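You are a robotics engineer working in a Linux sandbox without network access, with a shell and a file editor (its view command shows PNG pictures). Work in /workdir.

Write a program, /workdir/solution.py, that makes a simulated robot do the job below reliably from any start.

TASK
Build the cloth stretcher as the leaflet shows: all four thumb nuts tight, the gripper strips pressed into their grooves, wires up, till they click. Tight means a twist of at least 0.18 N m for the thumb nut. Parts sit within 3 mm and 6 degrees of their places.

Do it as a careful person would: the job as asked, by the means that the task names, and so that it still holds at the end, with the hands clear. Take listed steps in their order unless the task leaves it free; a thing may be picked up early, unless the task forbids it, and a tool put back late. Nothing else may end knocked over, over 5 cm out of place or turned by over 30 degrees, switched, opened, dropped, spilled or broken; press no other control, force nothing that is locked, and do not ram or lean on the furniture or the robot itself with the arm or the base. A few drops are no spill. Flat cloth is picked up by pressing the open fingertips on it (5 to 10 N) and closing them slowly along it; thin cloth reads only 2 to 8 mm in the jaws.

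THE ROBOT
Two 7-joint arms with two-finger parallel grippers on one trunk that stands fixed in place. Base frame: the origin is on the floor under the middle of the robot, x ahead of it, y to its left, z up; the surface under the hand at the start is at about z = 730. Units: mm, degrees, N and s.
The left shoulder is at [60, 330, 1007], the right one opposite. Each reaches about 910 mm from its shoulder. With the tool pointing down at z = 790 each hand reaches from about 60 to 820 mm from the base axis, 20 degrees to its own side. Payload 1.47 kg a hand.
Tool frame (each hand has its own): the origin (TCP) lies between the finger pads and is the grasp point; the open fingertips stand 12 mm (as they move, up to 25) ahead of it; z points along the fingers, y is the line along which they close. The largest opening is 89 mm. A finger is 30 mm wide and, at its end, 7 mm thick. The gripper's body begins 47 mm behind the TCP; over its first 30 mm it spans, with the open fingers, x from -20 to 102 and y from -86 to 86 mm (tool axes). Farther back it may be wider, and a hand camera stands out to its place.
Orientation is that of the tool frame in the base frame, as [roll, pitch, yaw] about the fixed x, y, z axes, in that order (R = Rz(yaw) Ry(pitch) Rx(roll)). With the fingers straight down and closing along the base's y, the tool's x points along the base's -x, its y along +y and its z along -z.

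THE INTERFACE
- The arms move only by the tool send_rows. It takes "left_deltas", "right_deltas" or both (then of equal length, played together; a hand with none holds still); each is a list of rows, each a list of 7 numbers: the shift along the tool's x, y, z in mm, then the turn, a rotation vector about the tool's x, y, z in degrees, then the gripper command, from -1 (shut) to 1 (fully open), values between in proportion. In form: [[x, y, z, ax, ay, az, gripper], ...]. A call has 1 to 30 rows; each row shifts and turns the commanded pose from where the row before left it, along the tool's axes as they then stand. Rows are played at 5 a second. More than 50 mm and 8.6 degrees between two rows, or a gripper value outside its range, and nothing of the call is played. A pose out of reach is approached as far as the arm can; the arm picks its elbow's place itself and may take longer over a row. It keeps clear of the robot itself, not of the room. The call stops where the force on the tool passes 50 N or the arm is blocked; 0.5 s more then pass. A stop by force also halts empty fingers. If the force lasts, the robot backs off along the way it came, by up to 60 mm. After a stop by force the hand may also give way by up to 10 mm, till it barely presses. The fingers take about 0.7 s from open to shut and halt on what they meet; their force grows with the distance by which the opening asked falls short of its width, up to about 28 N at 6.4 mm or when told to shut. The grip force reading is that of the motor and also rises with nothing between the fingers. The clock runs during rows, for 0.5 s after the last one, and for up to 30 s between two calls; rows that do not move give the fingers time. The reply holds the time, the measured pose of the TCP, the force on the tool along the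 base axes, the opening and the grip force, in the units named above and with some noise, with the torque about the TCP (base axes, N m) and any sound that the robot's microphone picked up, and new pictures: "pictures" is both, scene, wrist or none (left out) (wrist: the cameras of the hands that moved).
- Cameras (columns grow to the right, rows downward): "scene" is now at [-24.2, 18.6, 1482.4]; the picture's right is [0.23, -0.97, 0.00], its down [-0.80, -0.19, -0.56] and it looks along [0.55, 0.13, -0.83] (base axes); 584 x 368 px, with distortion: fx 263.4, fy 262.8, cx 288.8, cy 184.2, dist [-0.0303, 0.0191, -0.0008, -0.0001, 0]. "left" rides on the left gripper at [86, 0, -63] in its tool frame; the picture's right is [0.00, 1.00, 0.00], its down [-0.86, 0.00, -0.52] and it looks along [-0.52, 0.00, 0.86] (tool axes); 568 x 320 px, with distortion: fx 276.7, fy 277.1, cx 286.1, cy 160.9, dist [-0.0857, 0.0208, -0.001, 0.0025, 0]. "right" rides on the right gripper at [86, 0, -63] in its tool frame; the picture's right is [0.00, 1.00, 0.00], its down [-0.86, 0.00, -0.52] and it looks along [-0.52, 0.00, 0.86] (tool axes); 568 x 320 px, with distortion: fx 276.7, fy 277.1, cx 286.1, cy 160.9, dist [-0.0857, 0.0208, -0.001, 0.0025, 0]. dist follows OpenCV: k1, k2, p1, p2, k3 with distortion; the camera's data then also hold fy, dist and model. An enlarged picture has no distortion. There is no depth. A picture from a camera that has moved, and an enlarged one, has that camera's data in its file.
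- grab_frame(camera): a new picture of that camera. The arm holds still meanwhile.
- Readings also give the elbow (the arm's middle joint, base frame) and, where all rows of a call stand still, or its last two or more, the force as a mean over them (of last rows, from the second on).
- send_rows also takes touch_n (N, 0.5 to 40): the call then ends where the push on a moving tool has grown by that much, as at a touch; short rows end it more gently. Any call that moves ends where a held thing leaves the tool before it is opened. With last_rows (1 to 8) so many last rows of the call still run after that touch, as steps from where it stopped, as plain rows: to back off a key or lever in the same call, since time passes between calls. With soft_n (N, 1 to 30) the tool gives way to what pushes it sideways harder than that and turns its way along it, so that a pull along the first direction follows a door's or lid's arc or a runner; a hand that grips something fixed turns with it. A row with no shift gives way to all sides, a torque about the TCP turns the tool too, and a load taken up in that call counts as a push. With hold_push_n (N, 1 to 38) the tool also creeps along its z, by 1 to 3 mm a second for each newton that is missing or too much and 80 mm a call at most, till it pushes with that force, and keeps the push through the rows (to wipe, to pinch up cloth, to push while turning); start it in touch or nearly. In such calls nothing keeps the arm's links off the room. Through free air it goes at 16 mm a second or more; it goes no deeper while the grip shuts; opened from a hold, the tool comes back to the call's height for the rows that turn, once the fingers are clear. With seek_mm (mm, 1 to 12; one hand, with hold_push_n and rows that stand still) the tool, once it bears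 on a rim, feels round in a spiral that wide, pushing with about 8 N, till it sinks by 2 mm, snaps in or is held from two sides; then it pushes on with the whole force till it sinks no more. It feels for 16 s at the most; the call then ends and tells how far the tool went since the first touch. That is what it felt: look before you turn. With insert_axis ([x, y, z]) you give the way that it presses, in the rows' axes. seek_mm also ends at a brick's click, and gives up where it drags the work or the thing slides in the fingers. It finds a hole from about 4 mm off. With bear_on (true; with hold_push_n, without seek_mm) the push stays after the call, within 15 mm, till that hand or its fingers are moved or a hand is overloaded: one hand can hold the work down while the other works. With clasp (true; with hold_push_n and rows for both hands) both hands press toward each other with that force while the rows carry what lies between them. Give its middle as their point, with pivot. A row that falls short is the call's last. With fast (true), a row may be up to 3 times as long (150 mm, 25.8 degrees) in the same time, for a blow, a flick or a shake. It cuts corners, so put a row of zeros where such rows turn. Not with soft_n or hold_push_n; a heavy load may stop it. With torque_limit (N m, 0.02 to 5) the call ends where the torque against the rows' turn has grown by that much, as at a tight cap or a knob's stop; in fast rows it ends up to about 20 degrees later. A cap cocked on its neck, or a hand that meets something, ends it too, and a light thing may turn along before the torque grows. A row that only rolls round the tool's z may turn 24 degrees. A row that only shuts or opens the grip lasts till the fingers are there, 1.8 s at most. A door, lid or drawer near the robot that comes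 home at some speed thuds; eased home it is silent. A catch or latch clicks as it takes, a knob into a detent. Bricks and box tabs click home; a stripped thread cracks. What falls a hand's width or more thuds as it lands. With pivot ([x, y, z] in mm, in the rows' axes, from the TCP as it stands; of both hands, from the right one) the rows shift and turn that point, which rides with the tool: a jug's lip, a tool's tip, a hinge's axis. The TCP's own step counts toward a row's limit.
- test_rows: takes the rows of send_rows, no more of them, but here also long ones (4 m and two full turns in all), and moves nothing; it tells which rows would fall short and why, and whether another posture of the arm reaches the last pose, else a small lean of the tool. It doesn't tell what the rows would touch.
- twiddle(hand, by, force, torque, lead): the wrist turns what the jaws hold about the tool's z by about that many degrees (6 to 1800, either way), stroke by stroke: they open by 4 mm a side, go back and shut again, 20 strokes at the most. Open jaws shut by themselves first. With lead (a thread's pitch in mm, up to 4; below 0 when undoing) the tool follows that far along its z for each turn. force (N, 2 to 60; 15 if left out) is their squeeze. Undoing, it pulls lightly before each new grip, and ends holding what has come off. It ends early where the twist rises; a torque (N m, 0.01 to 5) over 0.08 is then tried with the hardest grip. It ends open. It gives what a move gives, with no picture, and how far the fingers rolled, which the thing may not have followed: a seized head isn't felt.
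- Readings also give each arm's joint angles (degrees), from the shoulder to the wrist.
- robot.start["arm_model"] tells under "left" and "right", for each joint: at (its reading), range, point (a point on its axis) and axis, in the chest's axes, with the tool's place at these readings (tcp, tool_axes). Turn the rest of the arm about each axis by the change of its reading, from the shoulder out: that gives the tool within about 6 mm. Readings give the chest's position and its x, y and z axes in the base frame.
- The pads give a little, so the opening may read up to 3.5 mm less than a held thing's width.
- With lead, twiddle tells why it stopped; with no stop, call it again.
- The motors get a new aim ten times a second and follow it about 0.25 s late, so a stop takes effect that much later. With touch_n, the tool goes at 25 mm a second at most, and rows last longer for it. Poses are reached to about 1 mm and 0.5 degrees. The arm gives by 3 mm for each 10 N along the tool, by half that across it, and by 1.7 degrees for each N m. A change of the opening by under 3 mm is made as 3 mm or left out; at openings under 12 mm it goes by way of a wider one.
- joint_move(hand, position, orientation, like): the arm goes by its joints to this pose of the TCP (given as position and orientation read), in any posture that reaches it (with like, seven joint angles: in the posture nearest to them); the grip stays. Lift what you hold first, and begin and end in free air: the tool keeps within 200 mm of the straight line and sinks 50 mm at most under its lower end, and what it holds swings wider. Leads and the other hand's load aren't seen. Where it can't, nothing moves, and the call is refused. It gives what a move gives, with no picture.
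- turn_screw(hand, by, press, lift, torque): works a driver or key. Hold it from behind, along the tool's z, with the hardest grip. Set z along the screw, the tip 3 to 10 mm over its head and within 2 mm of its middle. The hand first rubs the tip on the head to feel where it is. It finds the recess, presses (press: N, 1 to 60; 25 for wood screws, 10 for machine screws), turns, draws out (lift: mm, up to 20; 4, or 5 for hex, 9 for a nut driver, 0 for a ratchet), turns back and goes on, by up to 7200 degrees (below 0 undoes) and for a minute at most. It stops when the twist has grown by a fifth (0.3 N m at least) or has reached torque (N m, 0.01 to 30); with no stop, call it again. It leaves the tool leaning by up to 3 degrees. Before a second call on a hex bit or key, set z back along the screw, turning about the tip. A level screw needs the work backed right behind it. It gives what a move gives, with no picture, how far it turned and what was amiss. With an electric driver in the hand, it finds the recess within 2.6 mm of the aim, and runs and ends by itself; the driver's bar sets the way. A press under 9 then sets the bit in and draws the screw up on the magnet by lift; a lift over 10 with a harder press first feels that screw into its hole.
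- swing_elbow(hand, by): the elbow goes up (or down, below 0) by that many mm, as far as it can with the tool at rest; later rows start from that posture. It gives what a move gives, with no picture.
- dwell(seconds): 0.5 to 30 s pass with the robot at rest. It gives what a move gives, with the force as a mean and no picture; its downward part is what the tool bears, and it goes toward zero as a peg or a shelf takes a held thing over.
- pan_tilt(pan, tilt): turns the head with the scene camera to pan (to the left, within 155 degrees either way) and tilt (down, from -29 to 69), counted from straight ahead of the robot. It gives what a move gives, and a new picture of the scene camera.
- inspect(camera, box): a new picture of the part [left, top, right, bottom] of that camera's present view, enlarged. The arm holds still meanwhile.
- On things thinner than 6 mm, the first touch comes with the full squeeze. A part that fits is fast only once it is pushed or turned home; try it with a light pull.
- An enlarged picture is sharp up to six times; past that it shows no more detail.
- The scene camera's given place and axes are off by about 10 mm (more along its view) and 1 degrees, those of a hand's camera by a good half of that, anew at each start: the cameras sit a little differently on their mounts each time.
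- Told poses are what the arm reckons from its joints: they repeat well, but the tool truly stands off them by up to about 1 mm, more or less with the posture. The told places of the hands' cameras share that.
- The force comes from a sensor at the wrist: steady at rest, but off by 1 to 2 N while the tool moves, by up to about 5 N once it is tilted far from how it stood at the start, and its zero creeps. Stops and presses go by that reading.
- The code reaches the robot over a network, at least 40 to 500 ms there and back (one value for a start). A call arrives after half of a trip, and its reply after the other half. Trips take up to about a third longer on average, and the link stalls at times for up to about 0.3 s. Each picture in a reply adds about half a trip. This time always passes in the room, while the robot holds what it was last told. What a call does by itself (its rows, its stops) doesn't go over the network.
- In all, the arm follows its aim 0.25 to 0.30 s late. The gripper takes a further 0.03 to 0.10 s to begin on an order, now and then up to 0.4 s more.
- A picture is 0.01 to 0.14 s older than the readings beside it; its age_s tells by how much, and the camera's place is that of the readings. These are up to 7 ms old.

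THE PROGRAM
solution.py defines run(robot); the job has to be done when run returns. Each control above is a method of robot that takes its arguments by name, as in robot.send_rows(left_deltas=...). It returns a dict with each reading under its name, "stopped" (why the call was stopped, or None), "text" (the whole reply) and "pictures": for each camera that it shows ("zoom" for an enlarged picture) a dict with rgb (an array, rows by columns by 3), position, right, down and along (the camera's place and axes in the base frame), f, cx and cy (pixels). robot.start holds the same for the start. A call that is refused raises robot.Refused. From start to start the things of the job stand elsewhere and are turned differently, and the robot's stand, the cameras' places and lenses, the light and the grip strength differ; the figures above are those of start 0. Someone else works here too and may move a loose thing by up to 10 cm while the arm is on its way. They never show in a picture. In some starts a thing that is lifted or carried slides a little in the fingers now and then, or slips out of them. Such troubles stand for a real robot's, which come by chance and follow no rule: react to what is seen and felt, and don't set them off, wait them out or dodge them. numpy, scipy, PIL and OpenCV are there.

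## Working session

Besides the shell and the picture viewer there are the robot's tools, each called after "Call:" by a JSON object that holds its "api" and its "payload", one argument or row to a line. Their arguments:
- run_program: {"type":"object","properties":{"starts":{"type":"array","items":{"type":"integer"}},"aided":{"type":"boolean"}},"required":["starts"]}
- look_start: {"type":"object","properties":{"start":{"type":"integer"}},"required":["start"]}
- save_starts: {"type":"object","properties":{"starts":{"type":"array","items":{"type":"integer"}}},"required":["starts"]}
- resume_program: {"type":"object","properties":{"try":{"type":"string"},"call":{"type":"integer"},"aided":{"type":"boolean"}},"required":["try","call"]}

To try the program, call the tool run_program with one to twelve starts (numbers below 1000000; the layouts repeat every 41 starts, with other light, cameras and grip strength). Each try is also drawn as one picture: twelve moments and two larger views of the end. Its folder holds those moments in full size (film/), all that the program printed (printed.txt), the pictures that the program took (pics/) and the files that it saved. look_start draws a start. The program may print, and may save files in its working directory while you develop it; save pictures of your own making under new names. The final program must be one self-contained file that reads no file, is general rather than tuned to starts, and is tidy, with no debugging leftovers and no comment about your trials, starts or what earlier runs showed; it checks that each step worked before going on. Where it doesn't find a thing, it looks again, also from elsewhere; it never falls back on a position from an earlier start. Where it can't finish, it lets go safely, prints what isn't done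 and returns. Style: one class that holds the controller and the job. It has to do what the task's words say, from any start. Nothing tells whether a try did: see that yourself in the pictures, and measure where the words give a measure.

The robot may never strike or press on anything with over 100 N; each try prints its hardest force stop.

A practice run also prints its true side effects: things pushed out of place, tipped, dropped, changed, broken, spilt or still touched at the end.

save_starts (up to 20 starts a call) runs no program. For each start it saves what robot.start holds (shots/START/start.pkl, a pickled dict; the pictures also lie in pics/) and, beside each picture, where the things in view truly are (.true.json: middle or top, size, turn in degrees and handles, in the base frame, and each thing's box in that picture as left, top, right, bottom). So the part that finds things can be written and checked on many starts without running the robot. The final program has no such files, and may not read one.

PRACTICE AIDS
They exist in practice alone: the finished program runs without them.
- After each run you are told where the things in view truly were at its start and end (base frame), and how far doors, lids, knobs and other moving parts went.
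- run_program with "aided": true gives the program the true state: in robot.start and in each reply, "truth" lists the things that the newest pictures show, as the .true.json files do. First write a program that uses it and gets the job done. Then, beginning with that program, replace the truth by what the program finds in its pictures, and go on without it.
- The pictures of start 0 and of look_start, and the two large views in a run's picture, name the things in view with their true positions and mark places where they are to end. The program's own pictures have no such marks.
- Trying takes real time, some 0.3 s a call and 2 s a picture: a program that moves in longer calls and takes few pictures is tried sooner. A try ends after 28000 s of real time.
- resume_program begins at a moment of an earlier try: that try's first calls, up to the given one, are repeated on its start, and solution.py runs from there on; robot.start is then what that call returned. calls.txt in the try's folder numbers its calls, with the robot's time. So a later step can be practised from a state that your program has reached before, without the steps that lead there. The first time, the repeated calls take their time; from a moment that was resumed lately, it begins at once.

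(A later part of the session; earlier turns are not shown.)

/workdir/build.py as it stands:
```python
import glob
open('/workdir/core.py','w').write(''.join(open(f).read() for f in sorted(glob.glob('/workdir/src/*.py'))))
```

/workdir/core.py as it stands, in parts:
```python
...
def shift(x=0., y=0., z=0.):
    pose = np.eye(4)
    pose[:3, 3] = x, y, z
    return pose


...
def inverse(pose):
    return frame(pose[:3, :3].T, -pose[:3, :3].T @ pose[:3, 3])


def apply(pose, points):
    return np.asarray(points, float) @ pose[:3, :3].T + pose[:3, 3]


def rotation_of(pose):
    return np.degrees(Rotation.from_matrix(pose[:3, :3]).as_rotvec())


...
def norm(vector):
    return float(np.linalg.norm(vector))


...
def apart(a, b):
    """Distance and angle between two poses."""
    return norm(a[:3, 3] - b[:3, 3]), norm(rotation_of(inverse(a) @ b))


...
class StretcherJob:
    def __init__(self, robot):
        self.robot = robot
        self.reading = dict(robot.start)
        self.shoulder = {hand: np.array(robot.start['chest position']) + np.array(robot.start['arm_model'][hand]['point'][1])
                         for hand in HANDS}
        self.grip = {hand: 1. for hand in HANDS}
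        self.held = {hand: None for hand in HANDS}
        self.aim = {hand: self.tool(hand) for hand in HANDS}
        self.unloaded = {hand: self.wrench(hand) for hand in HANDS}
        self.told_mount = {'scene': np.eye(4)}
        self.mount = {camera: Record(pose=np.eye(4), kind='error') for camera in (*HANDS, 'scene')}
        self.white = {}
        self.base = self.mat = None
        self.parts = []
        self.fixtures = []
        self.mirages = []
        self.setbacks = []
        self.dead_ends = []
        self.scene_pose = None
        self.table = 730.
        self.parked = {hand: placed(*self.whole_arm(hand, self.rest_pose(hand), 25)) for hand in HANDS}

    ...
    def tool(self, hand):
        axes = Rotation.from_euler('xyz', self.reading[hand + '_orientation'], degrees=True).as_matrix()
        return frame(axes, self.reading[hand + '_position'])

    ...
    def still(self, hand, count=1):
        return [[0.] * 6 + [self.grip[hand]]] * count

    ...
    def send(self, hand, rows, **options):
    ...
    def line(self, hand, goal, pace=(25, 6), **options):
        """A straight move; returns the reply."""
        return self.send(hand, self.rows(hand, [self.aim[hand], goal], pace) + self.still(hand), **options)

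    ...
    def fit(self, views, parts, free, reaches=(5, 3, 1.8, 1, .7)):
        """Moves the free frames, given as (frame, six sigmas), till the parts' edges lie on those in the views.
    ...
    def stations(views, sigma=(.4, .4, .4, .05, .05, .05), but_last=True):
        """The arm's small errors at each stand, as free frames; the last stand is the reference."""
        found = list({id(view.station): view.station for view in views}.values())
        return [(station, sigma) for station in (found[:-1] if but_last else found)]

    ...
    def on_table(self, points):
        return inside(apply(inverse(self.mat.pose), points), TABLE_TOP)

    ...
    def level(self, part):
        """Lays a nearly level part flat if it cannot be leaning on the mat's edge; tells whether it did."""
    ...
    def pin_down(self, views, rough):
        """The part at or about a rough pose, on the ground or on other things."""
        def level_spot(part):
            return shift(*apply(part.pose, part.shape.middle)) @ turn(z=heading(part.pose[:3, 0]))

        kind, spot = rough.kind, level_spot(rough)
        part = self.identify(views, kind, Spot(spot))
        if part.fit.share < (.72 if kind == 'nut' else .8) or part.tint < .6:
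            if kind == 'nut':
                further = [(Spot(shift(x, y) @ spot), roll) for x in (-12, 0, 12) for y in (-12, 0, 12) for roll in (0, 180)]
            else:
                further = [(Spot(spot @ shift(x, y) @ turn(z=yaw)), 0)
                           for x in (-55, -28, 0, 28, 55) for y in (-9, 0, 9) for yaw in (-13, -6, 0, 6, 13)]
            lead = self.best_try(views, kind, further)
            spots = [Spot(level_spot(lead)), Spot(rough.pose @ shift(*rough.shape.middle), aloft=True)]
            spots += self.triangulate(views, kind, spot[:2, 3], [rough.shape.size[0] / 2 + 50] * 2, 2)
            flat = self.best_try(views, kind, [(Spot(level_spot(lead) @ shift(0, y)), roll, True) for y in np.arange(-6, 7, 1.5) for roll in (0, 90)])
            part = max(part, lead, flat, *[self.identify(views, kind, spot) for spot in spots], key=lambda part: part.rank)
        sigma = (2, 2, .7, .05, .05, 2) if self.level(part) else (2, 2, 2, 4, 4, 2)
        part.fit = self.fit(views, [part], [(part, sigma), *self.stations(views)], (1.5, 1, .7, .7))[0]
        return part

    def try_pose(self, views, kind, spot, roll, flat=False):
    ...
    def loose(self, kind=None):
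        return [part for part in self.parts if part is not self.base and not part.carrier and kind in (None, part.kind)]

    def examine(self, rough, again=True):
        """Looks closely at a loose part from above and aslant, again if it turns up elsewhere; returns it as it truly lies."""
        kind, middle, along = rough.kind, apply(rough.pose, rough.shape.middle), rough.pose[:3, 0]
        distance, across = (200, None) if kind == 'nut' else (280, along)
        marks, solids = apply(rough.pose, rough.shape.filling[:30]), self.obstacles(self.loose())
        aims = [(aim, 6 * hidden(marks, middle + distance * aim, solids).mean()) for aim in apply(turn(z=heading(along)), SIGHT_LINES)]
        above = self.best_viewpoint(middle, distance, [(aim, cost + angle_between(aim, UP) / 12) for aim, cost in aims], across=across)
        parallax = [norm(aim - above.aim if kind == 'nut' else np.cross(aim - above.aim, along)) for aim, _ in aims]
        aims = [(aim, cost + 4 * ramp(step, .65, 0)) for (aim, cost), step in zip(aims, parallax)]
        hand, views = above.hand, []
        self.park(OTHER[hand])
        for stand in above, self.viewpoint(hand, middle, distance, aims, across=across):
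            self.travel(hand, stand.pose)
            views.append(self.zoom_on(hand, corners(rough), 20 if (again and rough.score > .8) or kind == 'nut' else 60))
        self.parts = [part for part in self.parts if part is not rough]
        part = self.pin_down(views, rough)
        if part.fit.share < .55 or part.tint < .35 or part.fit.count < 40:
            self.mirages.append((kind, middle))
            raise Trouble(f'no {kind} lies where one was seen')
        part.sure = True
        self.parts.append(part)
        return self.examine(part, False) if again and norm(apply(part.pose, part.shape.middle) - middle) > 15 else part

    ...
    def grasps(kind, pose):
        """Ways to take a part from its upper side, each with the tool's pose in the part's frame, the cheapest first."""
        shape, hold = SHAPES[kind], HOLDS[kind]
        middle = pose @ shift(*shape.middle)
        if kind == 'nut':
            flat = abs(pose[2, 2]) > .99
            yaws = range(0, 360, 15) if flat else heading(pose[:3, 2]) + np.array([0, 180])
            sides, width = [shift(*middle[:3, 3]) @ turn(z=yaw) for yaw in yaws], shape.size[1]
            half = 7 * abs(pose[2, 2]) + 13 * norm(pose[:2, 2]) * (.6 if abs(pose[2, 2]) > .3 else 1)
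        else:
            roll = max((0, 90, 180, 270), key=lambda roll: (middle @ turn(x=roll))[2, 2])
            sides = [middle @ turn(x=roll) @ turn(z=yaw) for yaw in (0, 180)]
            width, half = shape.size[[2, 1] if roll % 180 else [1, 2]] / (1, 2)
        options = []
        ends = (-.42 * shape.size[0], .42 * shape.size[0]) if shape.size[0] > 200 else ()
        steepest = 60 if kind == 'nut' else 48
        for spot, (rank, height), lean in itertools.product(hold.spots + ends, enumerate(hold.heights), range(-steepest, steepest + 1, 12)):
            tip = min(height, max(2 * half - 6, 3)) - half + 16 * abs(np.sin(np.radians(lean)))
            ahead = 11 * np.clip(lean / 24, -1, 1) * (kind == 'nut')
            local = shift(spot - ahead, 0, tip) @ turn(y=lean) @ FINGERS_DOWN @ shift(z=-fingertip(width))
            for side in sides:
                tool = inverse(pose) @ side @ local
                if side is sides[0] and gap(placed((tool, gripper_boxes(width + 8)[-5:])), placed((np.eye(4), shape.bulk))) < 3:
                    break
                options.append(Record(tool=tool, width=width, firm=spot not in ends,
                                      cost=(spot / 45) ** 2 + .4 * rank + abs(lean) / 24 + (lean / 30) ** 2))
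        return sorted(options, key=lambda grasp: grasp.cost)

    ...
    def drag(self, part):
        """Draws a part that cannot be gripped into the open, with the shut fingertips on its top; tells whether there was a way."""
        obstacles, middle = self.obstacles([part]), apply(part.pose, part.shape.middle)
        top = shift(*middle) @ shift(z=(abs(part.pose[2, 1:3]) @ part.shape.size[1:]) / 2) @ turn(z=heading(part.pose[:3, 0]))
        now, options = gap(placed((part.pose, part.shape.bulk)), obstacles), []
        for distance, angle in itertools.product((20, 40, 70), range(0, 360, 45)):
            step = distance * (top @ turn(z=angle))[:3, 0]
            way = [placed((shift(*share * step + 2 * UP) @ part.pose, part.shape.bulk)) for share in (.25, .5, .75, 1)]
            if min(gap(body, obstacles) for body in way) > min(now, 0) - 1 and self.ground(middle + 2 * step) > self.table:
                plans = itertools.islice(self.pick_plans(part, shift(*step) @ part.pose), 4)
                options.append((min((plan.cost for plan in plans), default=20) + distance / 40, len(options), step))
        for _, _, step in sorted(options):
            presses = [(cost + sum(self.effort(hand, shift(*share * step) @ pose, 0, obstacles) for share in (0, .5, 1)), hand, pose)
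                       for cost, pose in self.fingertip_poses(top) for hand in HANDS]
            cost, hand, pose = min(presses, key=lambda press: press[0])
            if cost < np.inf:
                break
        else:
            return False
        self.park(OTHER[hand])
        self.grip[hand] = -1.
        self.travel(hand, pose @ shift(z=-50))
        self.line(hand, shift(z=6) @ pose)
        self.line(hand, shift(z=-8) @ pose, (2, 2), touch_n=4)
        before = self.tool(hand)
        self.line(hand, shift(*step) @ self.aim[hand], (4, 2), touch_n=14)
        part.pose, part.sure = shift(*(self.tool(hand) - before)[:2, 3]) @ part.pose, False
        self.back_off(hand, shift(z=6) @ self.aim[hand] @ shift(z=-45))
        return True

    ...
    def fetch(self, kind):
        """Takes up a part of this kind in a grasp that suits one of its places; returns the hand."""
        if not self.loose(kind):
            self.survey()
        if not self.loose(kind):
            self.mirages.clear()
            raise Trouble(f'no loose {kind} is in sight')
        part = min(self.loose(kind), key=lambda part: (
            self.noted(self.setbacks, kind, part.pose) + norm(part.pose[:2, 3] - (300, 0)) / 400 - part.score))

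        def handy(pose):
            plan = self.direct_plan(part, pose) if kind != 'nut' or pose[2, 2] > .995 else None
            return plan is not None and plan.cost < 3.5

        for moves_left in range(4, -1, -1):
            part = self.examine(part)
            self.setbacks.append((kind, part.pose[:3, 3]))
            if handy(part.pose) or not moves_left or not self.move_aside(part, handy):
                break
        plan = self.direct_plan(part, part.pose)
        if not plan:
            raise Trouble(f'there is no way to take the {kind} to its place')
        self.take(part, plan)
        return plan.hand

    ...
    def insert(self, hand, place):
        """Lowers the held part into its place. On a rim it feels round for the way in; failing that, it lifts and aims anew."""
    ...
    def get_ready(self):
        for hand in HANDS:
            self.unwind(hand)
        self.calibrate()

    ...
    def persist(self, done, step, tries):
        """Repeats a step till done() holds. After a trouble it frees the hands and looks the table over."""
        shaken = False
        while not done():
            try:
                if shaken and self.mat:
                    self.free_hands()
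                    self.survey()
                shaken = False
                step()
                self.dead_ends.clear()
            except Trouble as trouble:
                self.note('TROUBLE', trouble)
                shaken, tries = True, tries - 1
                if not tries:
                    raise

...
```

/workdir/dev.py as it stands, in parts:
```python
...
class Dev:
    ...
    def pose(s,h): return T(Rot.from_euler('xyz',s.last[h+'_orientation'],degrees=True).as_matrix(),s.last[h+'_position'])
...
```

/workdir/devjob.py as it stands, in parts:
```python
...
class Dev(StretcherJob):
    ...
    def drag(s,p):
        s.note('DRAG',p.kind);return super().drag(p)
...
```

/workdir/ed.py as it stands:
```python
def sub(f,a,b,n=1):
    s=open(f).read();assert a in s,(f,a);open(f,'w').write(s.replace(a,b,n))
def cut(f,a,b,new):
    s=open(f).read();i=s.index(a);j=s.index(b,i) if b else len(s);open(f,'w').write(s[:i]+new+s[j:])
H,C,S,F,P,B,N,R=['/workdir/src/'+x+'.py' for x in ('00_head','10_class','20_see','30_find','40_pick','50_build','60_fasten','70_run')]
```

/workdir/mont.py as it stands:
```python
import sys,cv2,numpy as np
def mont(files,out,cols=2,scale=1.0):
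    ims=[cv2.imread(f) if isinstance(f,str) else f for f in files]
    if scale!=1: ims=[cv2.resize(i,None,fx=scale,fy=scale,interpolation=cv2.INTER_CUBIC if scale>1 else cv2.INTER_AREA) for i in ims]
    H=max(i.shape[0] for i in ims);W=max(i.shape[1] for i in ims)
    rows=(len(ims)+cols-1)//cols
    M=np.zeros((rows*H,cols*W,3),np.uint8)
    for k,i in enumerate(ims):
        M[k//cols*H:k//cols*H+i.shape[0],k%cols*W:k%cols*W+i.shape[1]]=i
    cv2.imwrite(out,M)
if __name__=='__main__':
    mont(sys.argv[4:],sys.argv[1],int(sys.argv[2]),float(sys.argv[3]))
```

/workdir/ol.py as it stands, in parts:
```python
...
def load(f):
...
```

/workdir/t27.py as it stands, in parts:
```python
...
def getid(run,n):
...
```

View /tmp/a.png

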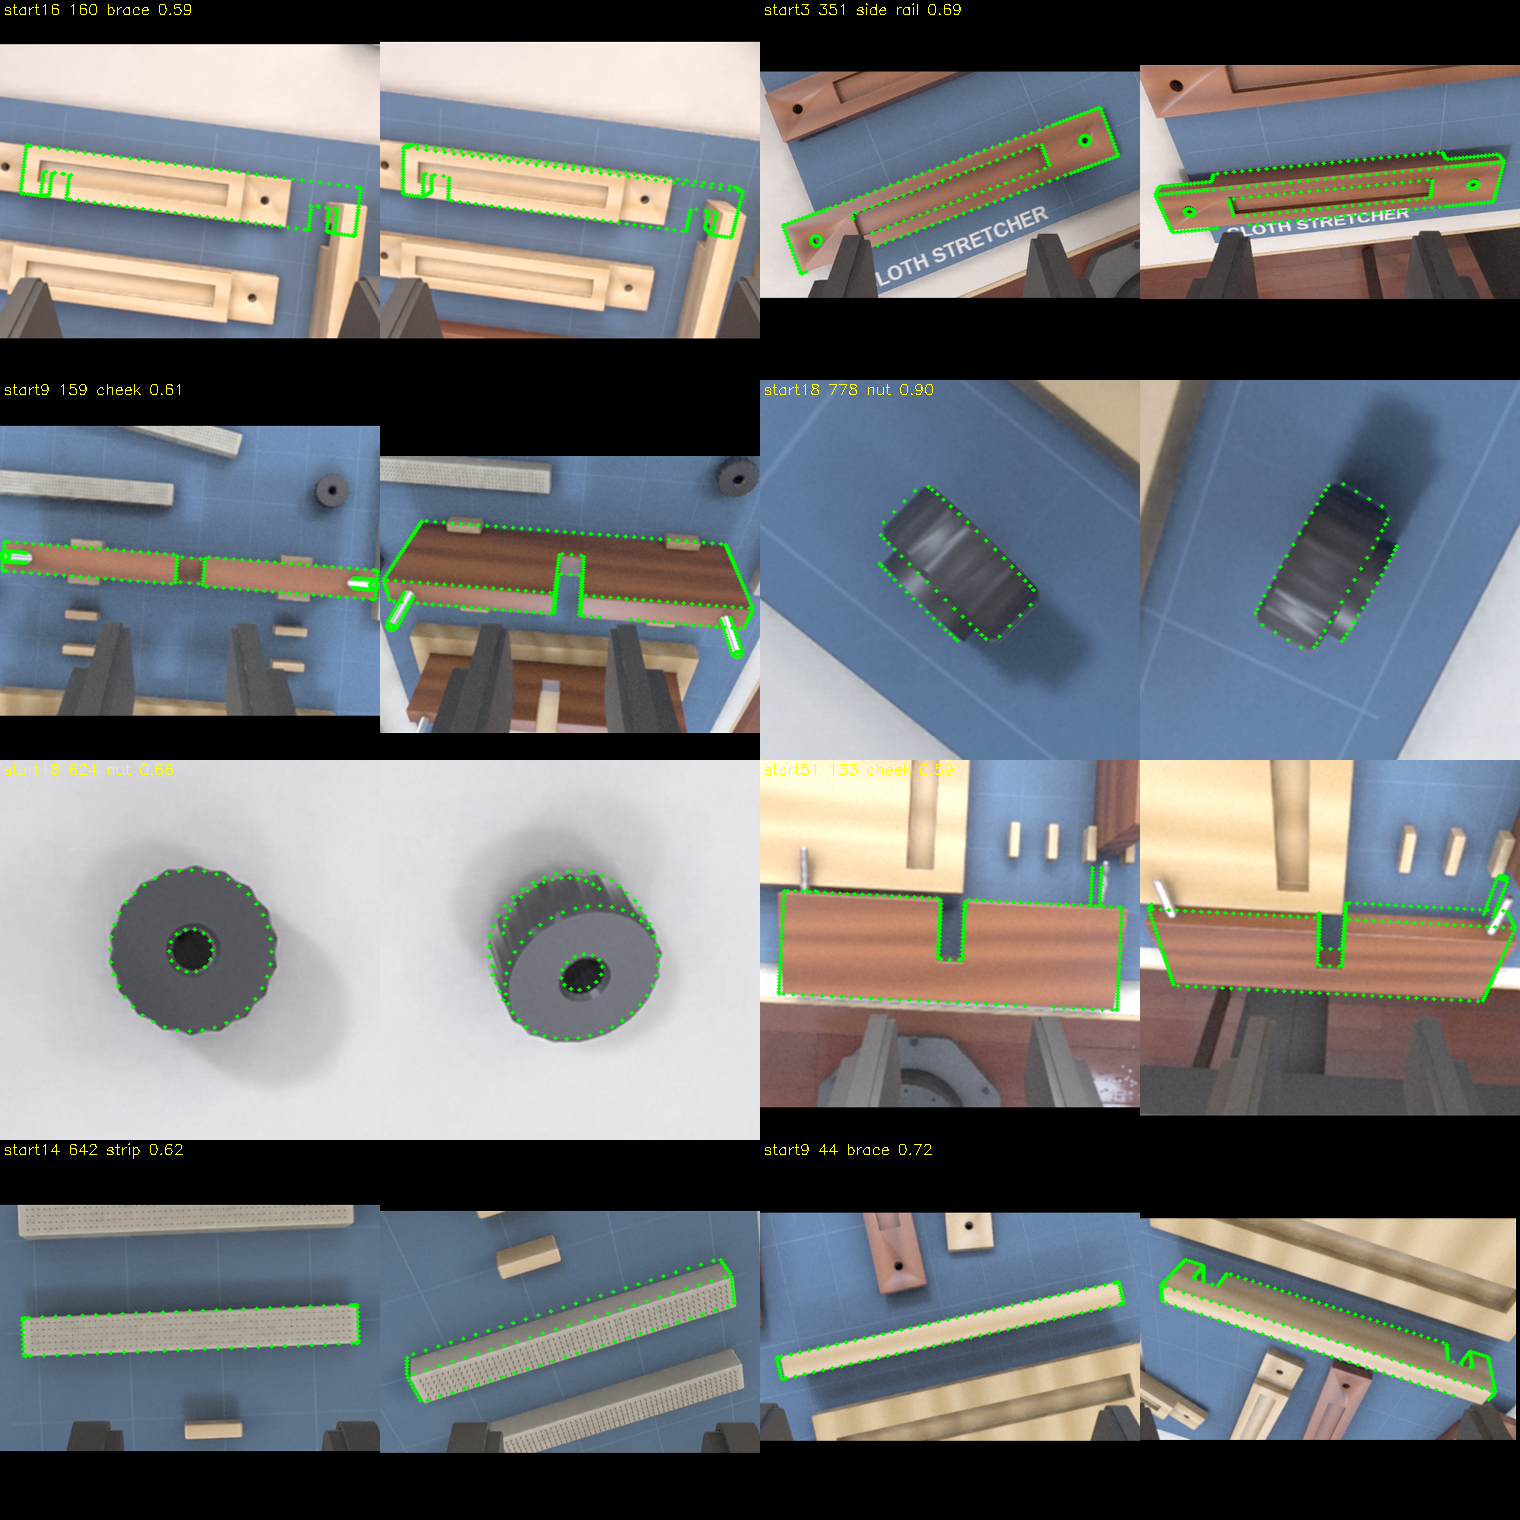

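```bash
cd /workdir && cat > e11.py <<'E'
from ed import *
sub(F,"""        sigma = (2, 2, .7, .05, .05, 2) if self.level(part) else (2, 2, 2, 4, 4, 2)
        part.fit = self.fit(views, [part], [(part, sigma), *self.stations(views)], (1.5, 1, .7, .7))[0]
        return part
""","""        part.fit = self.fit(views, [part], [(part, (2, 2, 2, 4, 4, 2)), *self.stations(views)], (1.5, 1, .7, .7))[0]
        leaning = part.pose
        if self.level(part):
            flat = self.fit(views, [part], [(part, (2, 2, .7, .05, .05, 2)), *self.stations(views)], (1.5, 1, .7, .7))[0]
            if flat.share < part.fit.share - .12 and apart(part.pose, leaning)[1] > (6 if kind == 'nut' else 3):
                part.pose = leaning
        return part
""")
E
python3 e11.py && python3 build.py && cat > t28.py <<'E'
from t27 import *
def one(r):
    try: j,V,rough=getid(r[0],r[1])
    except Exception as e: return None
    t=time.process_time();p=j.pin_down(V,rough)
    per=[x for v in V for x in j.fit([v],[p],[],(.7,))]
    return r,dict(pose=p.pose,share=p.fit.share,count=p.fit.count,tint=p.tint,rank=p.rank,like=p.likeness,per=[(x.share,x.count) for x in per],t=time.process_time()-t,on=bool(j.on_table(apply(p.pose,[p.shape.middle]))[0]))
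if __name__=='__main__':
    cv2.setNumThreads(1);rows=pickle.load(open('/tmp/rows.pkl','rb'))
    rows=[r for k,r in enumerate(rows) if r[3]!='T' and (r[4]<.85 or r[3]=='F') or r[3]=='T' and (r[4]<.8 or k%5==0)]
    print(len(rows),flush=True)
    with mp.Pool(2) as P: out=[x for x in P.imap(one,rows) if x]
    pickle.dump(out,open('/tmp/out.pkl','wb'))
E
export OMP_NUM_THREADS=1 OPENBLAS_NUM_THREADS=1; time python3 t28.py; cat > t29.py <<'E'
from ol import *
out=pickle.load(open('/tmp/out.pkl','rb'))
T=[d for r,d in out if r[3]=='T' and d['rank']>1.35];print(len(T),'good T; share',np.percentile([d['share'] for d in T],[0,5,50]),'tint',np.percentile([d['tint'] for d in T],[0,5,50]),'t',np.percentile([d['t'] for d in T],[50,90,100]))
for r,d in sorted(out,key=lambda x:x[1]['rank']):
    if not(r[3]!='F' and d['rank']>1.35): print(r[0].replace('start',''),r[1],r[2],r[3],f"rk{d['rank']:.2f} sh{d['share']:.2f} lk{d['like']:.2f} ti{d['tint']:.2f}",[c for s,c in d['per']],d['pose'][:3,3].round(),'' if d['on'] else 'OFF',r[8][8:30] if r[3]=='F' else '')
E
python3 t29.py
```

```text
234
106 good T; share [0.78 0.81 0.93] tint [0.8  0.85 0.98] t [ 0.35  6.85 10.69]
027_11 540 nut F rk0.00 sh0.39 lk0.33 ti0.00 [54, 96] [ 267. -135.  731.] OFF no nut lies where one 
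027_11 604 nut F rk0.00 sh0.42 lk0.39 ti0.00 [54, 96] [ 273. -135.  731.] OFF no nut lies where one 
027_11 678 nut F rk0.00 sh0.46 lk0.47 ti0.05 [54, 94] [328. -50. 731.] OFF no nut lies where one 
027_11 783 nut F rk0.00 sh0.50 lk0.51 ti0.02 [54, 93] [292. -26. 731.] OFF no nut lies where one 
027_11 843 nut F rk0.00 sh0.48 lk0.51 ti0.03 [54, 92] [290. -38. 731.] OFF no nut lies where one 
027_11 719 nut F rk0.13 sh0.47 lk0.47 ti0.26 [90, 64] [267. 107. 742.] OFF no nut lies where one 
032_41 674 nut F rk0.33 sh0.46 lk0.61 ti0.36 [97, 121] [ 394. -306.  736.]  no nut lies where one 
032_54 812 brace ? rk0.34 sh0.50 lk0.85 ti0.42 [168, 149] [454. 209. 711.]  
028_18 1309 nut F rk0.38 sh0.45 lk0.44 ti0.35 [87, 58] [857. 833. 746.] OFF no nut lies where one 
032_54 1239 brace ? rk0.40 sh0.47 lk0.65 ti0.79 [152, 200] [611. 232. 780.]  
032_55 1066 brace ? rk0.42 sh0.56 lk0.55 ti0.60 [111, 243] [785. -41. 718.]  
032_55 390 brace ? rk0.45 sh0.60 lk0.61 ti0.78 [143, 268] [746. -42. 764.]  
032_55 562 brace ? rk0.45 sh0.54 lk0.76 ti0.66 [144, 217] [786. -52. 676.]  
032_55 732 brace ? rk0.49 sh0.54 lk0.91 ti0.63 [155, 111] [782. 203. 719.]  
027_11 648 nut F rk0.53 sh0.62 lk0.65 ti0.38 [85, 119] [286. 154. 740.] OFF no nut lies where one 
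028_18 1228 nut F rk0.54 sh0.52 lk0.50 ti0.41 [88, 56] [844. 841. 739.] OFF no nut lies where one 
032_55 1238 brace ? rk0.55 sh0.40 lk0.28 ti0.59 [176, 214] [554. 298. 738.]  
032_54 1077 brace ? rk0.55 sh0.58 lk1.05 ti0.80 [72, 111] [898. 227. 754.]  
032_41 718 nut ? rk0.60 sh0.56 lk0.85 ti0.37 [88, 34] [ 334. -276.  840.] OFF 
032_54 981 brace ? rk0.60 sh0.60 lk1.21 ti0.93 [134, 199] [663. 546. 711.]  
032_49 305 side rail ? rk0.69 sh0.83 lk1.11 ti0.96 [65, 24] [410. -84. 774.]  
027_9 887 strip F rk0.70 sh0.49 lk1.00 ti0.41 [85, 69] [ 422. -433.  835.]  no strip lies where on
027_9 907 strip F rk0.80 sh0.40 lk0.79 ti0.51 [98, 86] [ 405. -380.  743.]  no strip lies where on
032_41 645 nut ? rk0.81 sh0.50 lk0.62 ti0.68 [66, 100] [ 387. -324.  739.]  
032_41 658 nut F rk0.82 sh0.48 lk0.75 ti0.49 [44, 76] [ 389. -320.  743.]  no nut lies where one 
032_60 613 cheek ? rk0.84 sh0.50 lk0.68 ti0.99 [255, 293] [ 439. -558.  730.] OFF 
032_54 656 brace ? rk0.86 sh0.50 lk0.80 ti0.49 [104, 229] [456. 426. 730.]  
032_41 722 nut ? rk0.87 sh0.69 lk0.79 ti0.48 [95, 0] [ 385. -322.  752.]  
027_11 573 nut F rk0.88 sh0.82 lk1.52 ti0.79 [6, 32] [ 404. -169.  738.]  no nut lies where one 
032_60 308 cheek ? rk0.88 sh0.51 lk0.76 ti0.98 [189, 255] [ 439. -481.  830.] OFF 
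032_49 762 nut F rk0.88 sh0.55 lk0.60 ti0.58 [85, 66] [ 211. -152.  783.]  no nut lies where one 
027_8 718 nut ? rk0.96 sh0.62 lk0.64 ti0.54 [88, 121] [179. 171. 744.] OFF 
032_41 1276 strip F rk0.97 sh0.60 lk0.71 ti0.56 [99, 103] [ 653. -324.  744.]  the strip is no longer
032_41 641 nut ? rk0.97 sh0.59 lk0.74 ti0.51 [59, 121] [ 383. -323.  743.]  
027_8 981 nut ? rk0.97 sh0.60 lk0.72 ti1.00 [99, 87] [ 77. 252. 744.] OFF 
032_60 1273 cheek ? rk0.98 sh0.50 lk0.95 ti0.81 [63, 101] [ 518. -297.  808.]  
032_41 1040 strip ? rk0.98 sh0.58 lk0.79 ti0.61 [59, 80] [341.  64. 735.] OFF 
027_8 568 nut ? rk0.99 sh0.66 lk0.65 ti0.50 [97, 100] [187. 184. 744.] OFF 
027_8 722 nut F rk0.99 sh0.62 lk0.72 ti0.60 [88, 88] [183. 166. 744.] OFF the nut is no longer w
028_16 178 brace ? rk0.99 sh0.58 lk0.84 ti0.82 [206, 241] [753. 425. 746.]  
028_16 250 brace T rk1.00 sh0.56 lk0.88 ti0.82 [206, 241] [753. 425. 746.]  
028_16 225 brace ? rk1.00 sh0.57 lk0.86 ti0.82 [206, 241] [753. 425. 746.]  
028_16 207 brace F rk1.00 sh0.57 lk0.87 ti0.82 [208, 241] [753. 425. 746.]  the brace is no longer
032_49 727 nut F rk1.00 sh0.70 lk0.86 ti0.48 [100, 86] [ 224. -173.  734.]  no nut lies where one 
028_16 156 brace ? rk1.01 sh0.59 lk0.84 ti0.82 [206, 241] [753. 425. 746.]  
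032_49 743 nut ? rk1.01 sh0.63 lk0.75 ti0.50 [115, 97] [ 211. -174.  743.]  
027_8 860 nut ? rk1.01 sh0.68 lk0.67 ti0.50 [88, 121] [176. 173. 743.] OFF 
027_8 1074 nut ? rk1.01 sh0.66 lk0.66 ti0.50 [97, 100] [188. 182. 739.] OFF 
027_8 916 nut ? rk1.01 sh0.61 lk0.76 ti1.00 [100, 87] [ 79. 252. 745.] OFF 
027_8 813 nut ? rk1.02 sh0.69 lk0.66 ti0.50 [99, 100] [187. 181. 745.] OFF 
027_8 628 nut ? rk1.04 sh0.58 lk0.80 ti1.00 [99, 70] [ 81. 253. 742.] OFF 
032_46 997 cross rail ? rk1.04 sh0.58 lk0.91 ti0.99 [126, 133] [694.  -5. 808.]  
027_8 864 nut F rk1.05 sh0.64 lk0.93 ti0.47 [98, 56] [196. 181. 744.] OFF the nut is no longer w
032_49 829 nut F rk1.05 sh0.55 lk0.98 ti0.76 [85, 100] [ 390. -470.  753.]  no nut lies where one 
028_16 203 brace ? rk1.06 sh0.57 lk1.14 ti0.91 [203, 271] [789. 477. 746.]  
028_16 160 brace F rk1.06 sh0.60 lk0.92 ti0.81 [211, 240] [753. 426. 745.]  the brace is no longer
027_8 1022 nut ? rk1.06 sh0.69 lk0.70 ti0.50 [98, 101] [188. 180. 742.] OFF 
032_49 469 nut ? rk1.06 sh0.57 lk0.99 ti0.62 [67, 121] [ 227. -168.  746.]  
027_8 817 nut F rk1.07 sh0.67 lk0.85 ti0.86 [67, 56] [169. 158. 743.] OFF the nut is no longer w
027_8 926 nut F rk1.08 sh0.66 lk0.79 ti0.99 [121, 98] [ 78. 263. 749.] OFF the nut is no longer w
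028_16 139 brace F rk1.09 sh0.57 lk1.09 ti0.94 [201, 271] [789. 458. 746.]  no brace lies where on
032_41 1272 strip ? rk1.11 sh0.60 lk1.00 ti0.56 [97, 103] [ 653. -324.  745.]  
028_16 302 brace F rk1.11 sh0.53 lk1.12 ti0.94 [207, 232] [ 484. -228.  746.]  no brace lies where on
027_11 749 nut F rk1.11 sh0.62 lk0.95 ti0.99 [12, 120] [395. -21. 794.] OFF no nut lies where one 
027_8 765 nut ? rk1.11 sh0.74 lk0.75 ti0.50 [121, 56] [193.  77. 745.] OFF 
032_54 1141 brace ? rk1.12 sh0.74 lk1.23 ti1.00 [156, 168] [715. 460. 747.]  
028_16 229 brace F rk1.13 sh0.57 lk1.11 ti0.81 [211, 240] [753. 426. 745.]  the brace is no longer
028_16 286 brace F rk1.13 sh0.54 lk1.13 ti0.94 [207, 232] [ 484. -227.  746.]  no brace lies where on
028_16 182 brace F rk1.13 sh0.57 lk1.22 ti0.91 [208, 241] [753. 458. 746.]  the brace is no longer
028_16 123 brace F rk1.15 sh0.58 lk1.33 ti0.95 [216, 242] [753. 460. 746.]  no brace lies where on
027_11 813 nut F rk1.16 sh0.58 lk1.20 ti0.99 [0, 98] [403. -25. 794.]  no nut lies where one 
027_8 1078 nut F rk1.17 sh0.61 lk0.91 ti1.00 [79, 93] [167. 172. 743.] OFF the fingers did not cl
027_8 1026 nut F rk1.20 sh0.62 lk1.06 ti0.93 [56, 56] [188. 157. 746.] OFF the fingers did not cl
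027_8 572 nut F rk1.20 sh0.69 lk0.99 ti0.55 [86, 85] [195. 186. 746.] OFF the nut is no longer w
027_9 726 strip F rk1.21 sh0.81 lk0.78 ti0.89 [97, 104] [ 414. -191.  736.]  the strip is no longer
032_51 203 cheek T rk1.24 sh0.76 lk1.30 ti0.99 [322, 339] [385. -79. 736.]  
032_51 199 cheek ? rk1.24 sh0.74 lk1.30 ti0.99 [322, 340] [385. -79. 736.]  
027_9 935 strip F rk1.25 sh0.81 lk0.85 ti0.91 [97, 103] [ 414. -191.  736.]  no strip lies where on
032_49 816 nut ? rk1.25 sh0.73 lk1.05 ti0.86 [87, 85] [ 383. -473.  742.]  
027_9 857 strip F rk1.26 sh0.87 lk0.74 ti0.89 [97, 103] [ 416. -190.  737.]  no strip lies where on
027_11 509 nut F rk1.26 sh0.71 lk1.57 ti1.00 [0, 85] [ 419. -176.  837.]  no nut lies where one 
027_8 769 nut F rk1.28 sh0.82 lk0.91 ti0.62 [96, 68] [195.  14. 748.] OFF the nut is no longer w
028_3 591 nut T rk1.35 sh0.76 lk1.23 ti0.99 [56, 99] [ 557. -428.  745.]  
032_60 977 cheek F rk1.39 sh0.89 lk1.03 ti0.54 [272, 328] [687. -76. 756.]  no cheek lies where on
032_60 262 cheek F rk1.40 sh0.90 lk1.01 ti0.55 [264, 320] [687. -76. 756.]  no cheek lies where on
032_60 562 cheek F rk1.40 sh0.90 lk1.03 ti0.54 [257, 313] [688. -76. 755.]  no cheek lies where on
032_51 110 cheek F rk1.44 sh0.76 lk1.41 ti0.99 [319, 323] [408. -85. 743.]  no cheek lies where on
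032_51 133 cheek F rk1.45 sh0.69 lk1.44 ti1.00 [221, 273] [408. -85. 747.]  the fingers did not cl
032_60 1121 cheek F rk1.46 sh0.93 lk1.05 ti0.58 [257, 313] [688. -76. 755.]  no cheek lies where on
032_60 852 cheek F rk1.46 sh0.91 lk1.07 ti0.54 [257, 313] [688. -76. 755.]  no cheek lies where on
032_60 395 cheek F rk1.48 sh0.94 lk1.08 ti0.53 [259, 315] [687. -76. 756.]  no cheek lies where on
028_3 388 side rail F rk1.57 sh0.95 lk1.34 ti0.99 [234, 297] [622. 367. 739.]  the side rail is no lo
028_18 170 cross rail F rk1.64 sh1.00 lk1.32 ti0.98 [274, 336] [546. 368. 738.]  the fingers did not cl
027_1 246 side rail F rk1.67 sh0.98 lk1.41 ti0.99 [304, 304] [347. 268. 738.]  the fingers met someth
028_18 1039 nut F rk1.69 sh0.92 lk1.64 ti0.87 [59, 100] [345.  81. 749.]  the nut is no longer w
032_49 249 side rail F rk1.70 sh0.98 lk1.45 ti1.00 [304, 306] [297. 318. 738.]  the side rail is no lo
032_41 316 nut F rk1.70 sh0.96 lk1.50 ti0.89 [54, 95] [ 451. -151.  738.]  the nut is no longer w
028_18 1124 nut F rk1.72 sh0.94 lk1.59 ti0.88 [57, 99] [349. 110. 749.]  no nut lies where one 
028_18 906 nut F rk1.73 sh0.89 lk1.79 ti0.98 [87, 56] [344.  83. 750.]  no nut lies where one 
027_9 100 nut F rk1.74 sh0.91 lk1.63 ti0.94 [81, 95] [ 762. -125.  737.]  the fingers did not cl
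028_18 1147 nut F rk1.77 sh0.97 lk1.62 ti0.90 [58, 97] [349. 110. 750.]  no nut lies where one 
028_16 696 nut F rk1.79 sh0.90 lk1.76 ti0.96 [54, 98] [502. -10. 738.]  the nut is no longer w
027_7 145 brace F rk1.82 sh0.98 lk1.67 ti0.99 [102, 217] [350. 138. 738.]  the brace is no longer
real	8m19.922s
user	16m2.949s
sys	0m14.871s
```

```bash
cd /workdir && cat > e12.py <<'E'
from ed import *
sub(F,"""        if part.fit.share < .55 or part.tint < .35 or part.fit.count < 40:
""","""        if part.fit.share + part.rank / 2 < 1.35 - .08 * min(self.vain_searches, 3) or not self.on_table(apply(part.pose, [part.shape.middle])):
""")
sub(C,"        self.scene_pose = None\n","        self.vain_searches = 0\n        self.scene_pose = None\n")
sub(B,"""            self.mirages.clear()
""","""            self.mirages.clear()
            self.vain_searches += 1
""")
sub(R,"""                self.dead_ends.clear()
""","""                self.dead_ends, self.vain_searches = [], 0
""")
sub(P,"enumerate(hold.heights), range(","enumerate(hold.heights + shallow), range(")
sub(P,"""        steepest = 60 if kind == 'nut' else 48
""","""        shallow = (2 * half - 7,) if 2 * half > max(hold.heights) + 10 else ()
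        steepest = 60 if kind == 'nut' else 48
""")
sub(P,"""                options.append(Record(tool=tool, width=width, firm=spot not in ends,
                                      cost=(spot / 45) ** 2 + .4 * rank + abs(lean) / 24 + (lean / 30) ** 2))""","""                options.append(Record(tool=tool, width=width, firm=spot not in ends and height not in shallow,
                                      cost=(spot / 45) ** 2 + .4 * rank + 2 * (height in shallow) + abs(lean) / 24 + (lean / 30) ** 2))""")
sub(P,"""        self.line(hand, shift(z=-8) @ pose, (2, 2), touch_n=4)
        before = self.tool(hand)
        self.line(hand, shift(*step) @ self.aim[hand], (4, 2), touch_n=14)
""","""        self.line(hand, shift(z=-8) @ pose, (2, 2), touch_n=3)
        before = self.tool(hand)
        rows = self.still(hand, 4) + self.rows(hand, [self.aim[hand], shift(*step) @ self.aim[hand]], (4, 2))
        self.send(hand, rows, hold_push_n=5, insert_axis=(-before[2, :3]).tolist())
""")
E
python3 e12.py && python3 build.py && cat > solution.py <<'E'
import sys
sys.path.insert(0,'/workdir')
from devjob import *
def run(robot):
    j=Dev(robot);j.get_ready()
    for kind in('side rail','nut','strip','brace'):
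        try:
            p=j.examine(min(j.loose(kind),key=lambda p:norm(p.pose[:2,3]-(450,0))));a=p.pose.copy()
            r=j.drag(p);b=p.pose.copy();q=j.examine(p)
            print(kind,r,'told',(b-a)[:3,3],'moved',(q.pose-a)[:3,3],rotation_of(q.pose@inverse(a)))
        except Trouble as t: print(kind,t)
E
```

```text
(no output)
```

Call:
{"api": "run_program", "payload": {
  "starts": [0,4]
}}

```text
start 0: the program ran to its end; ended at 197 s after 112 calls; force stops 0; side effects: none; picture: runs/033_start0/film.png
truly, at the start (base frame, mm): side cheek middle [552.0, -38.0, 788.0], turned 0.0 degrees; side cheek middle [552.0, -92.0, 788.0], turned 0.0 degrees; brace middle [552.0, 311.0, 756.0], turned 0.0 degrees; cross rail middle [672.0, 468.0, 747.0], turned -90.0 degrees; cross rail middle [597.0, 468.0, 747.0], turned -90.0 degrees; side rail middle [522.0, 468.0, 747.0], turned -90.0 degrees; side rail middle [408.0, 487.0, 747.0], turned 84.0 degrees; thumb nut middle [667.0, -357.0, 737.0], turned 74.0 degrees; thumb nut middle [451.0, -151.0, 745.0], turned 92.0 degrees; thumb nut middle [762.0, -256.0, 737.0], turned -173.0 degrees; thumb nut middle [704.0, -299.0, 745.0], turned -172.0 degrees; gripper strip middle [640.0, -148.0, 746.0], turned 0.0 degrees; gripper strip middle [640.0, -198.0, 746.0], turned 0.0 degrees; gripper strip middle [401.0, -320.0, 745.0], turned -113.0 degrees; gripper strip middle [408.0, -152.0, 746.0], turned -93.0 degrees; stretcher base middle [562.0, 140.0, 747.0], turned -90.0 degrees
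truly, at the end (base frame, mm): side cheek middle [552.0, -38.0, 788.0], turned 0.0 degrees; side cheek middle [552.0, -92.0, 788.0], turned 0.0 degrees; brace middle [563.0, 322.0, 756.0], turned 1.0 degrees; cross rail middle [672.0, 468.0, 747.0], turned -90.0 degrees; cross rail middle [597.0, 468.0, 747.0], turned -90.0 degrees; side rail middle [523.0, 453.0, 747.0], turned -90.0 degrees; side rail middle [408.0, 487.0, 747.0], turned 84.0 degrees; thumb nut middle [464.0, -164.0, 745.0], turned 92.0 degrees; thumb nut middle [704.0, -299.0, 745.0], turned -171.0 degrees; gripper strip middle [640.0, -148.0, 746.0], turned 0.0 degrees; gripper strip middle [640.0, -198.0, 746.0], turned 0.0 degrees; gripper strip middle [408.0, -153.0, 746.0], turned -93.0 degrees; stretcher base middle [562.0, 140.0, 747.0], turned -90.0 degrees; parts board middle [552.0, 140.0, 740.0], turned -90.0 degrees; stretcher leaflet middle [891.0, 85.0, 863.0], turned -83.0 degrees
side rail True told [  0.6 -17.9   0. ] moved [  0.56 -14.78  -0.01] [ 0.   0.  -0.1]
nut True told [ 14.1 -14.3   0. ] moved [ 12.88 -12.14  -0.25] [ 0.    0.   -0.59]
strip True told [-14.  -13.1   0. ] moved [-0.57 -7.51 -0.19] [ 0.   -0.    0.01]
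brace True told [13.9 13.6  0. ] moved [11.1  11.51 -0.17] [ 0.   -0.    1.38]

start 4: the program ran to its end; ended at 237 s after 109 calls; force stops 0; side effects: none; picture: runs/033_start4/film.png
truly, at the start (base frame, mm): side cheek middle [552.0, -138.0, 788.0], turned 0.0 degrees; side cheek middle [552.0, -192.0, 788.0], turned 0.0 degrees; brace middle [552.0, 211.0, 756.0], turned 0.0 degrees; cross rail middle [672.0, 368.0, 747.0], turned -90.0 degrees; cross rail middle [597.0, 368.0, 747.0], turned -90.0 degrees; side rail middle [511.0, 377.0, 747.0], turned 86.0 degrees; side rail middle [447.0, 368.0, 747.0], turned -90.0 degrees; thumb nut middle [408.0, -171.0, 745.0], turned 106.0 degrees; thumb nut middle [586.0, -338.0, 745.0], turned -66.0 degrees; thumb nut middle [764.0, -250.0, 737.0], turned 111.0 degrees; thumb nut middle [403.0, -364.0, 745.0], turned 1.0 degrees; gripper strip middle [640.0, -248.0, 746.0], turned 0.0 degrees; gripper strip middle [640.0, -298.0, 746.0], turned 0.0 degrees; gripper strip middle [464.0, -248.0, 746.0], turned 0.0 degrees; gripper strip middle [809.0, -387.0, 738.0], turned 136.0 degrees; stretcher base middle [562.0, 40.0, 747.0], turned -90.0 degrees
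truly, at the end (base frame, mm): side cheek middle [552.0, -138.0, 788.0], turned 0.0 degrees; side cheek middle [552.0, -192.0, 788.0], turned 0.0 degrees; brace middle [552.0, 233.0, 750.0], turned 0.0 degrees; cross rail middle [672.0, 368.0, 747.0], turned -90.0 degrees; cross rail middle [597.0, 368.0, 747.0], turned -90.0 degrees; side rail middle [511.0, 377.0, 747.0], turned 86.0 degrees; side rail middle [400.0, 381.0, 747.0], turned -86.0 degrees; thumb nut middle [399.0, -183.0, 745.0], turned 106.0 degrees; thumb nut middle [764.0, -250.0, 737.0], turned 111.0 degrees; thumb nut middle [403.0, -364.0, 745.0], turned 1.0 degrees; gripper strip middle [640.0, -248.0, 746.0], turned 0.0 degrees; gripper strip middle [640.0, -298.0, 746.0], turned 0.0 degrees; gripper strip middle [464.0, -250.0, 746.0], turned 0.0 degrees; gripper strip middle [809.0, -387.0, 738.0], turned 136.0 degrees; stretcher base middle [562.0, 40.0, 747.0], turned -90.0 degrees; parts board middle [552.0, 40.0, 740.0], turned -90.0 degrees
side rail True told [-11.2  13.4   0. ] moved [-46.58  12.58  -0.16] [-0.    0.    3.71]
nut True told [-12.5 -13.5   0. ] moved [ -8.47 -11.25   0.33] [ 0.   -0.    0.01]
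strip no strip lies where one was seen
brace True told [ 0.1 20.4  0. ] moved [0.28 5.24 7.67] [-74.3   -0.4   -0.07]
```

```bash
cd /workdir && grep -v "^.* stock" runs/033_start4/log.txt | cut -c1-260 | tail -32
```

```text
0 t0 UNWIND left (38.90 -15.00 -14.40 126.00 -3.90 68.60 -153.60)
3 t6 UNWIND right (82.50 -24.00 -49.60 120.00 -18.60 76.80 -140.10)
19 t33 UNWIND left (-2.50 -40.60 -39.90 134.10 -25.10 80.10 24.70)
32 t55 UNWIND right (-10.30 -36.40 -34.90 134.30 -20.30 78.00 19.80)
44 t60 seated? cheek {share=0.21 count=340} 0.00
44 t60 seated? cheek {share=0.39 count=354} 0.00
48 t77 identify {kind=side rail pose=[447.2  367.5  738.65  -0.    -0.    90.16] tint=1.00} {share=0.96 count=542} tilt 0.00
48 t77 DRAG side rail
57 t97 identify {kind=side rail pose=[400.19 380.05 738.45  -0.     0.    93.9 ] tint=1.00} {share=0.95 count=587} tilt 0.00
61 t115 identify {kind=side rail pose=[400.62 380.08 738.5    0.     0.    93.87] tint=1.00} {share=0.93 count=608} tilt 0.00
65 t123 identify {kind=nut pose=[ 407.68 -170.83  739.26   -0.      0.      0.35] tint=0.93} {share=0.92 count=151} tilt 0.00
65 t123 DRAG nut
68 t136  > send_rows {'touch_n': 3} stopped in row 7 (left hand): the force on the tool changed by as much as was asked; the commanded pose now lies on the row's line, as far along as the tool got
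71 t147 UNWIND left (-84.90 -32.00 24.00 134.40 12.70 75.90 -12.40)
78 t158 identify {kind=nut pose=[ 399.21 -182.08  739.59   -0.      0.      0.36] tint=0.93} {share=0.95 count=150} tilt 0.00
82 t164 identify {kind=strip pose=[ 465.7  -248.37  738.89   -0.     -0.      0.2 ] tint=0.63} {share=0.76 count=202} tilt 0.00
82 t164 DRAG strip
85 t181  > send_rows {'touch_n': 3} stopped in row 5 (right hand): the force on the tool changed by as much as was asked; the commanded pose now lies on the row's line, as far along as the tool got
91 t191 identify {kind=strip pose=[ 375.84 -285.05  758.85 -119.2  -118.93   14.64] tint=0.69} {share=0.59 count=201} tilt 165.20
92 t202 UNWIND right (-8.50 -37.60 -36.00 134.20 -21.60 78.60 21.10)
99 t211 identify {kind=brace pose=[552.51 211.34 738.97   0.    -0.     0.17] tint=1.00} {share=0.95 count=440} tilt 0.00
99 t211 DRAG brace
102 t219  > send_rows {'touch_n': 3} stopped in row 6 (left hand): the force on the tool changed by as much as was asked; the commanded pose now lies on the row's line, as far along as the tool got
109 t236 identify {kind=brace pose=[552.79 216.58 746.64 -74.3   -0.28   0.07] tint=0.97} {share=0.97 count=511} tilt 74.30
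```

```bash
cd /workdir && ls runs/033_start4/ov | head -30; python3 mont.py /tmp/a.png 2 1 runs/033_start4/ov/0082_id_*.jpg runs/033_start4/ov/0091_id_*.jpg; sed -n 49,58p runs/033_start4/calls.txt | cut -c1-250
```

```text
0044_stock_0.jpg
0044_stock_1.jpg
0044_stock_2.jpg
0044_stock_3.jpg
0044_stock_4.jpg
0044_stock_5.jpg
0044_stock_6.jpg
0044_stock_7.jpg
0048_id_0.jpg
0048_id_1.jpg
0057_id_0.jpg
0057_id_1.jpg
0061_id_0.jpg
0061_id_1.jpg
0065_id_0.jpg
0065_id_1.jpg
0078_id_0.jpg
0078_id_1.jpg
0082_id_0.jpg
0082_id_1.jpg
0091_id_0.jpg
0091_id_1.jpg
0099_id_0.jpg
0099_id_1.jpg
0109_id_0.jpg
0109_id_1.jpg
49 81.7 s send_rows
50 83.3 s send_rows
51 86.0 s send_rows
52 89.0 s send_rows
53 91.3 s send_rows
54 94.4 s send_rows
55 94.7 s inspect
56 96.8 s send_rows
57 97.0 s inspect
58 112.4 s send_rows
```

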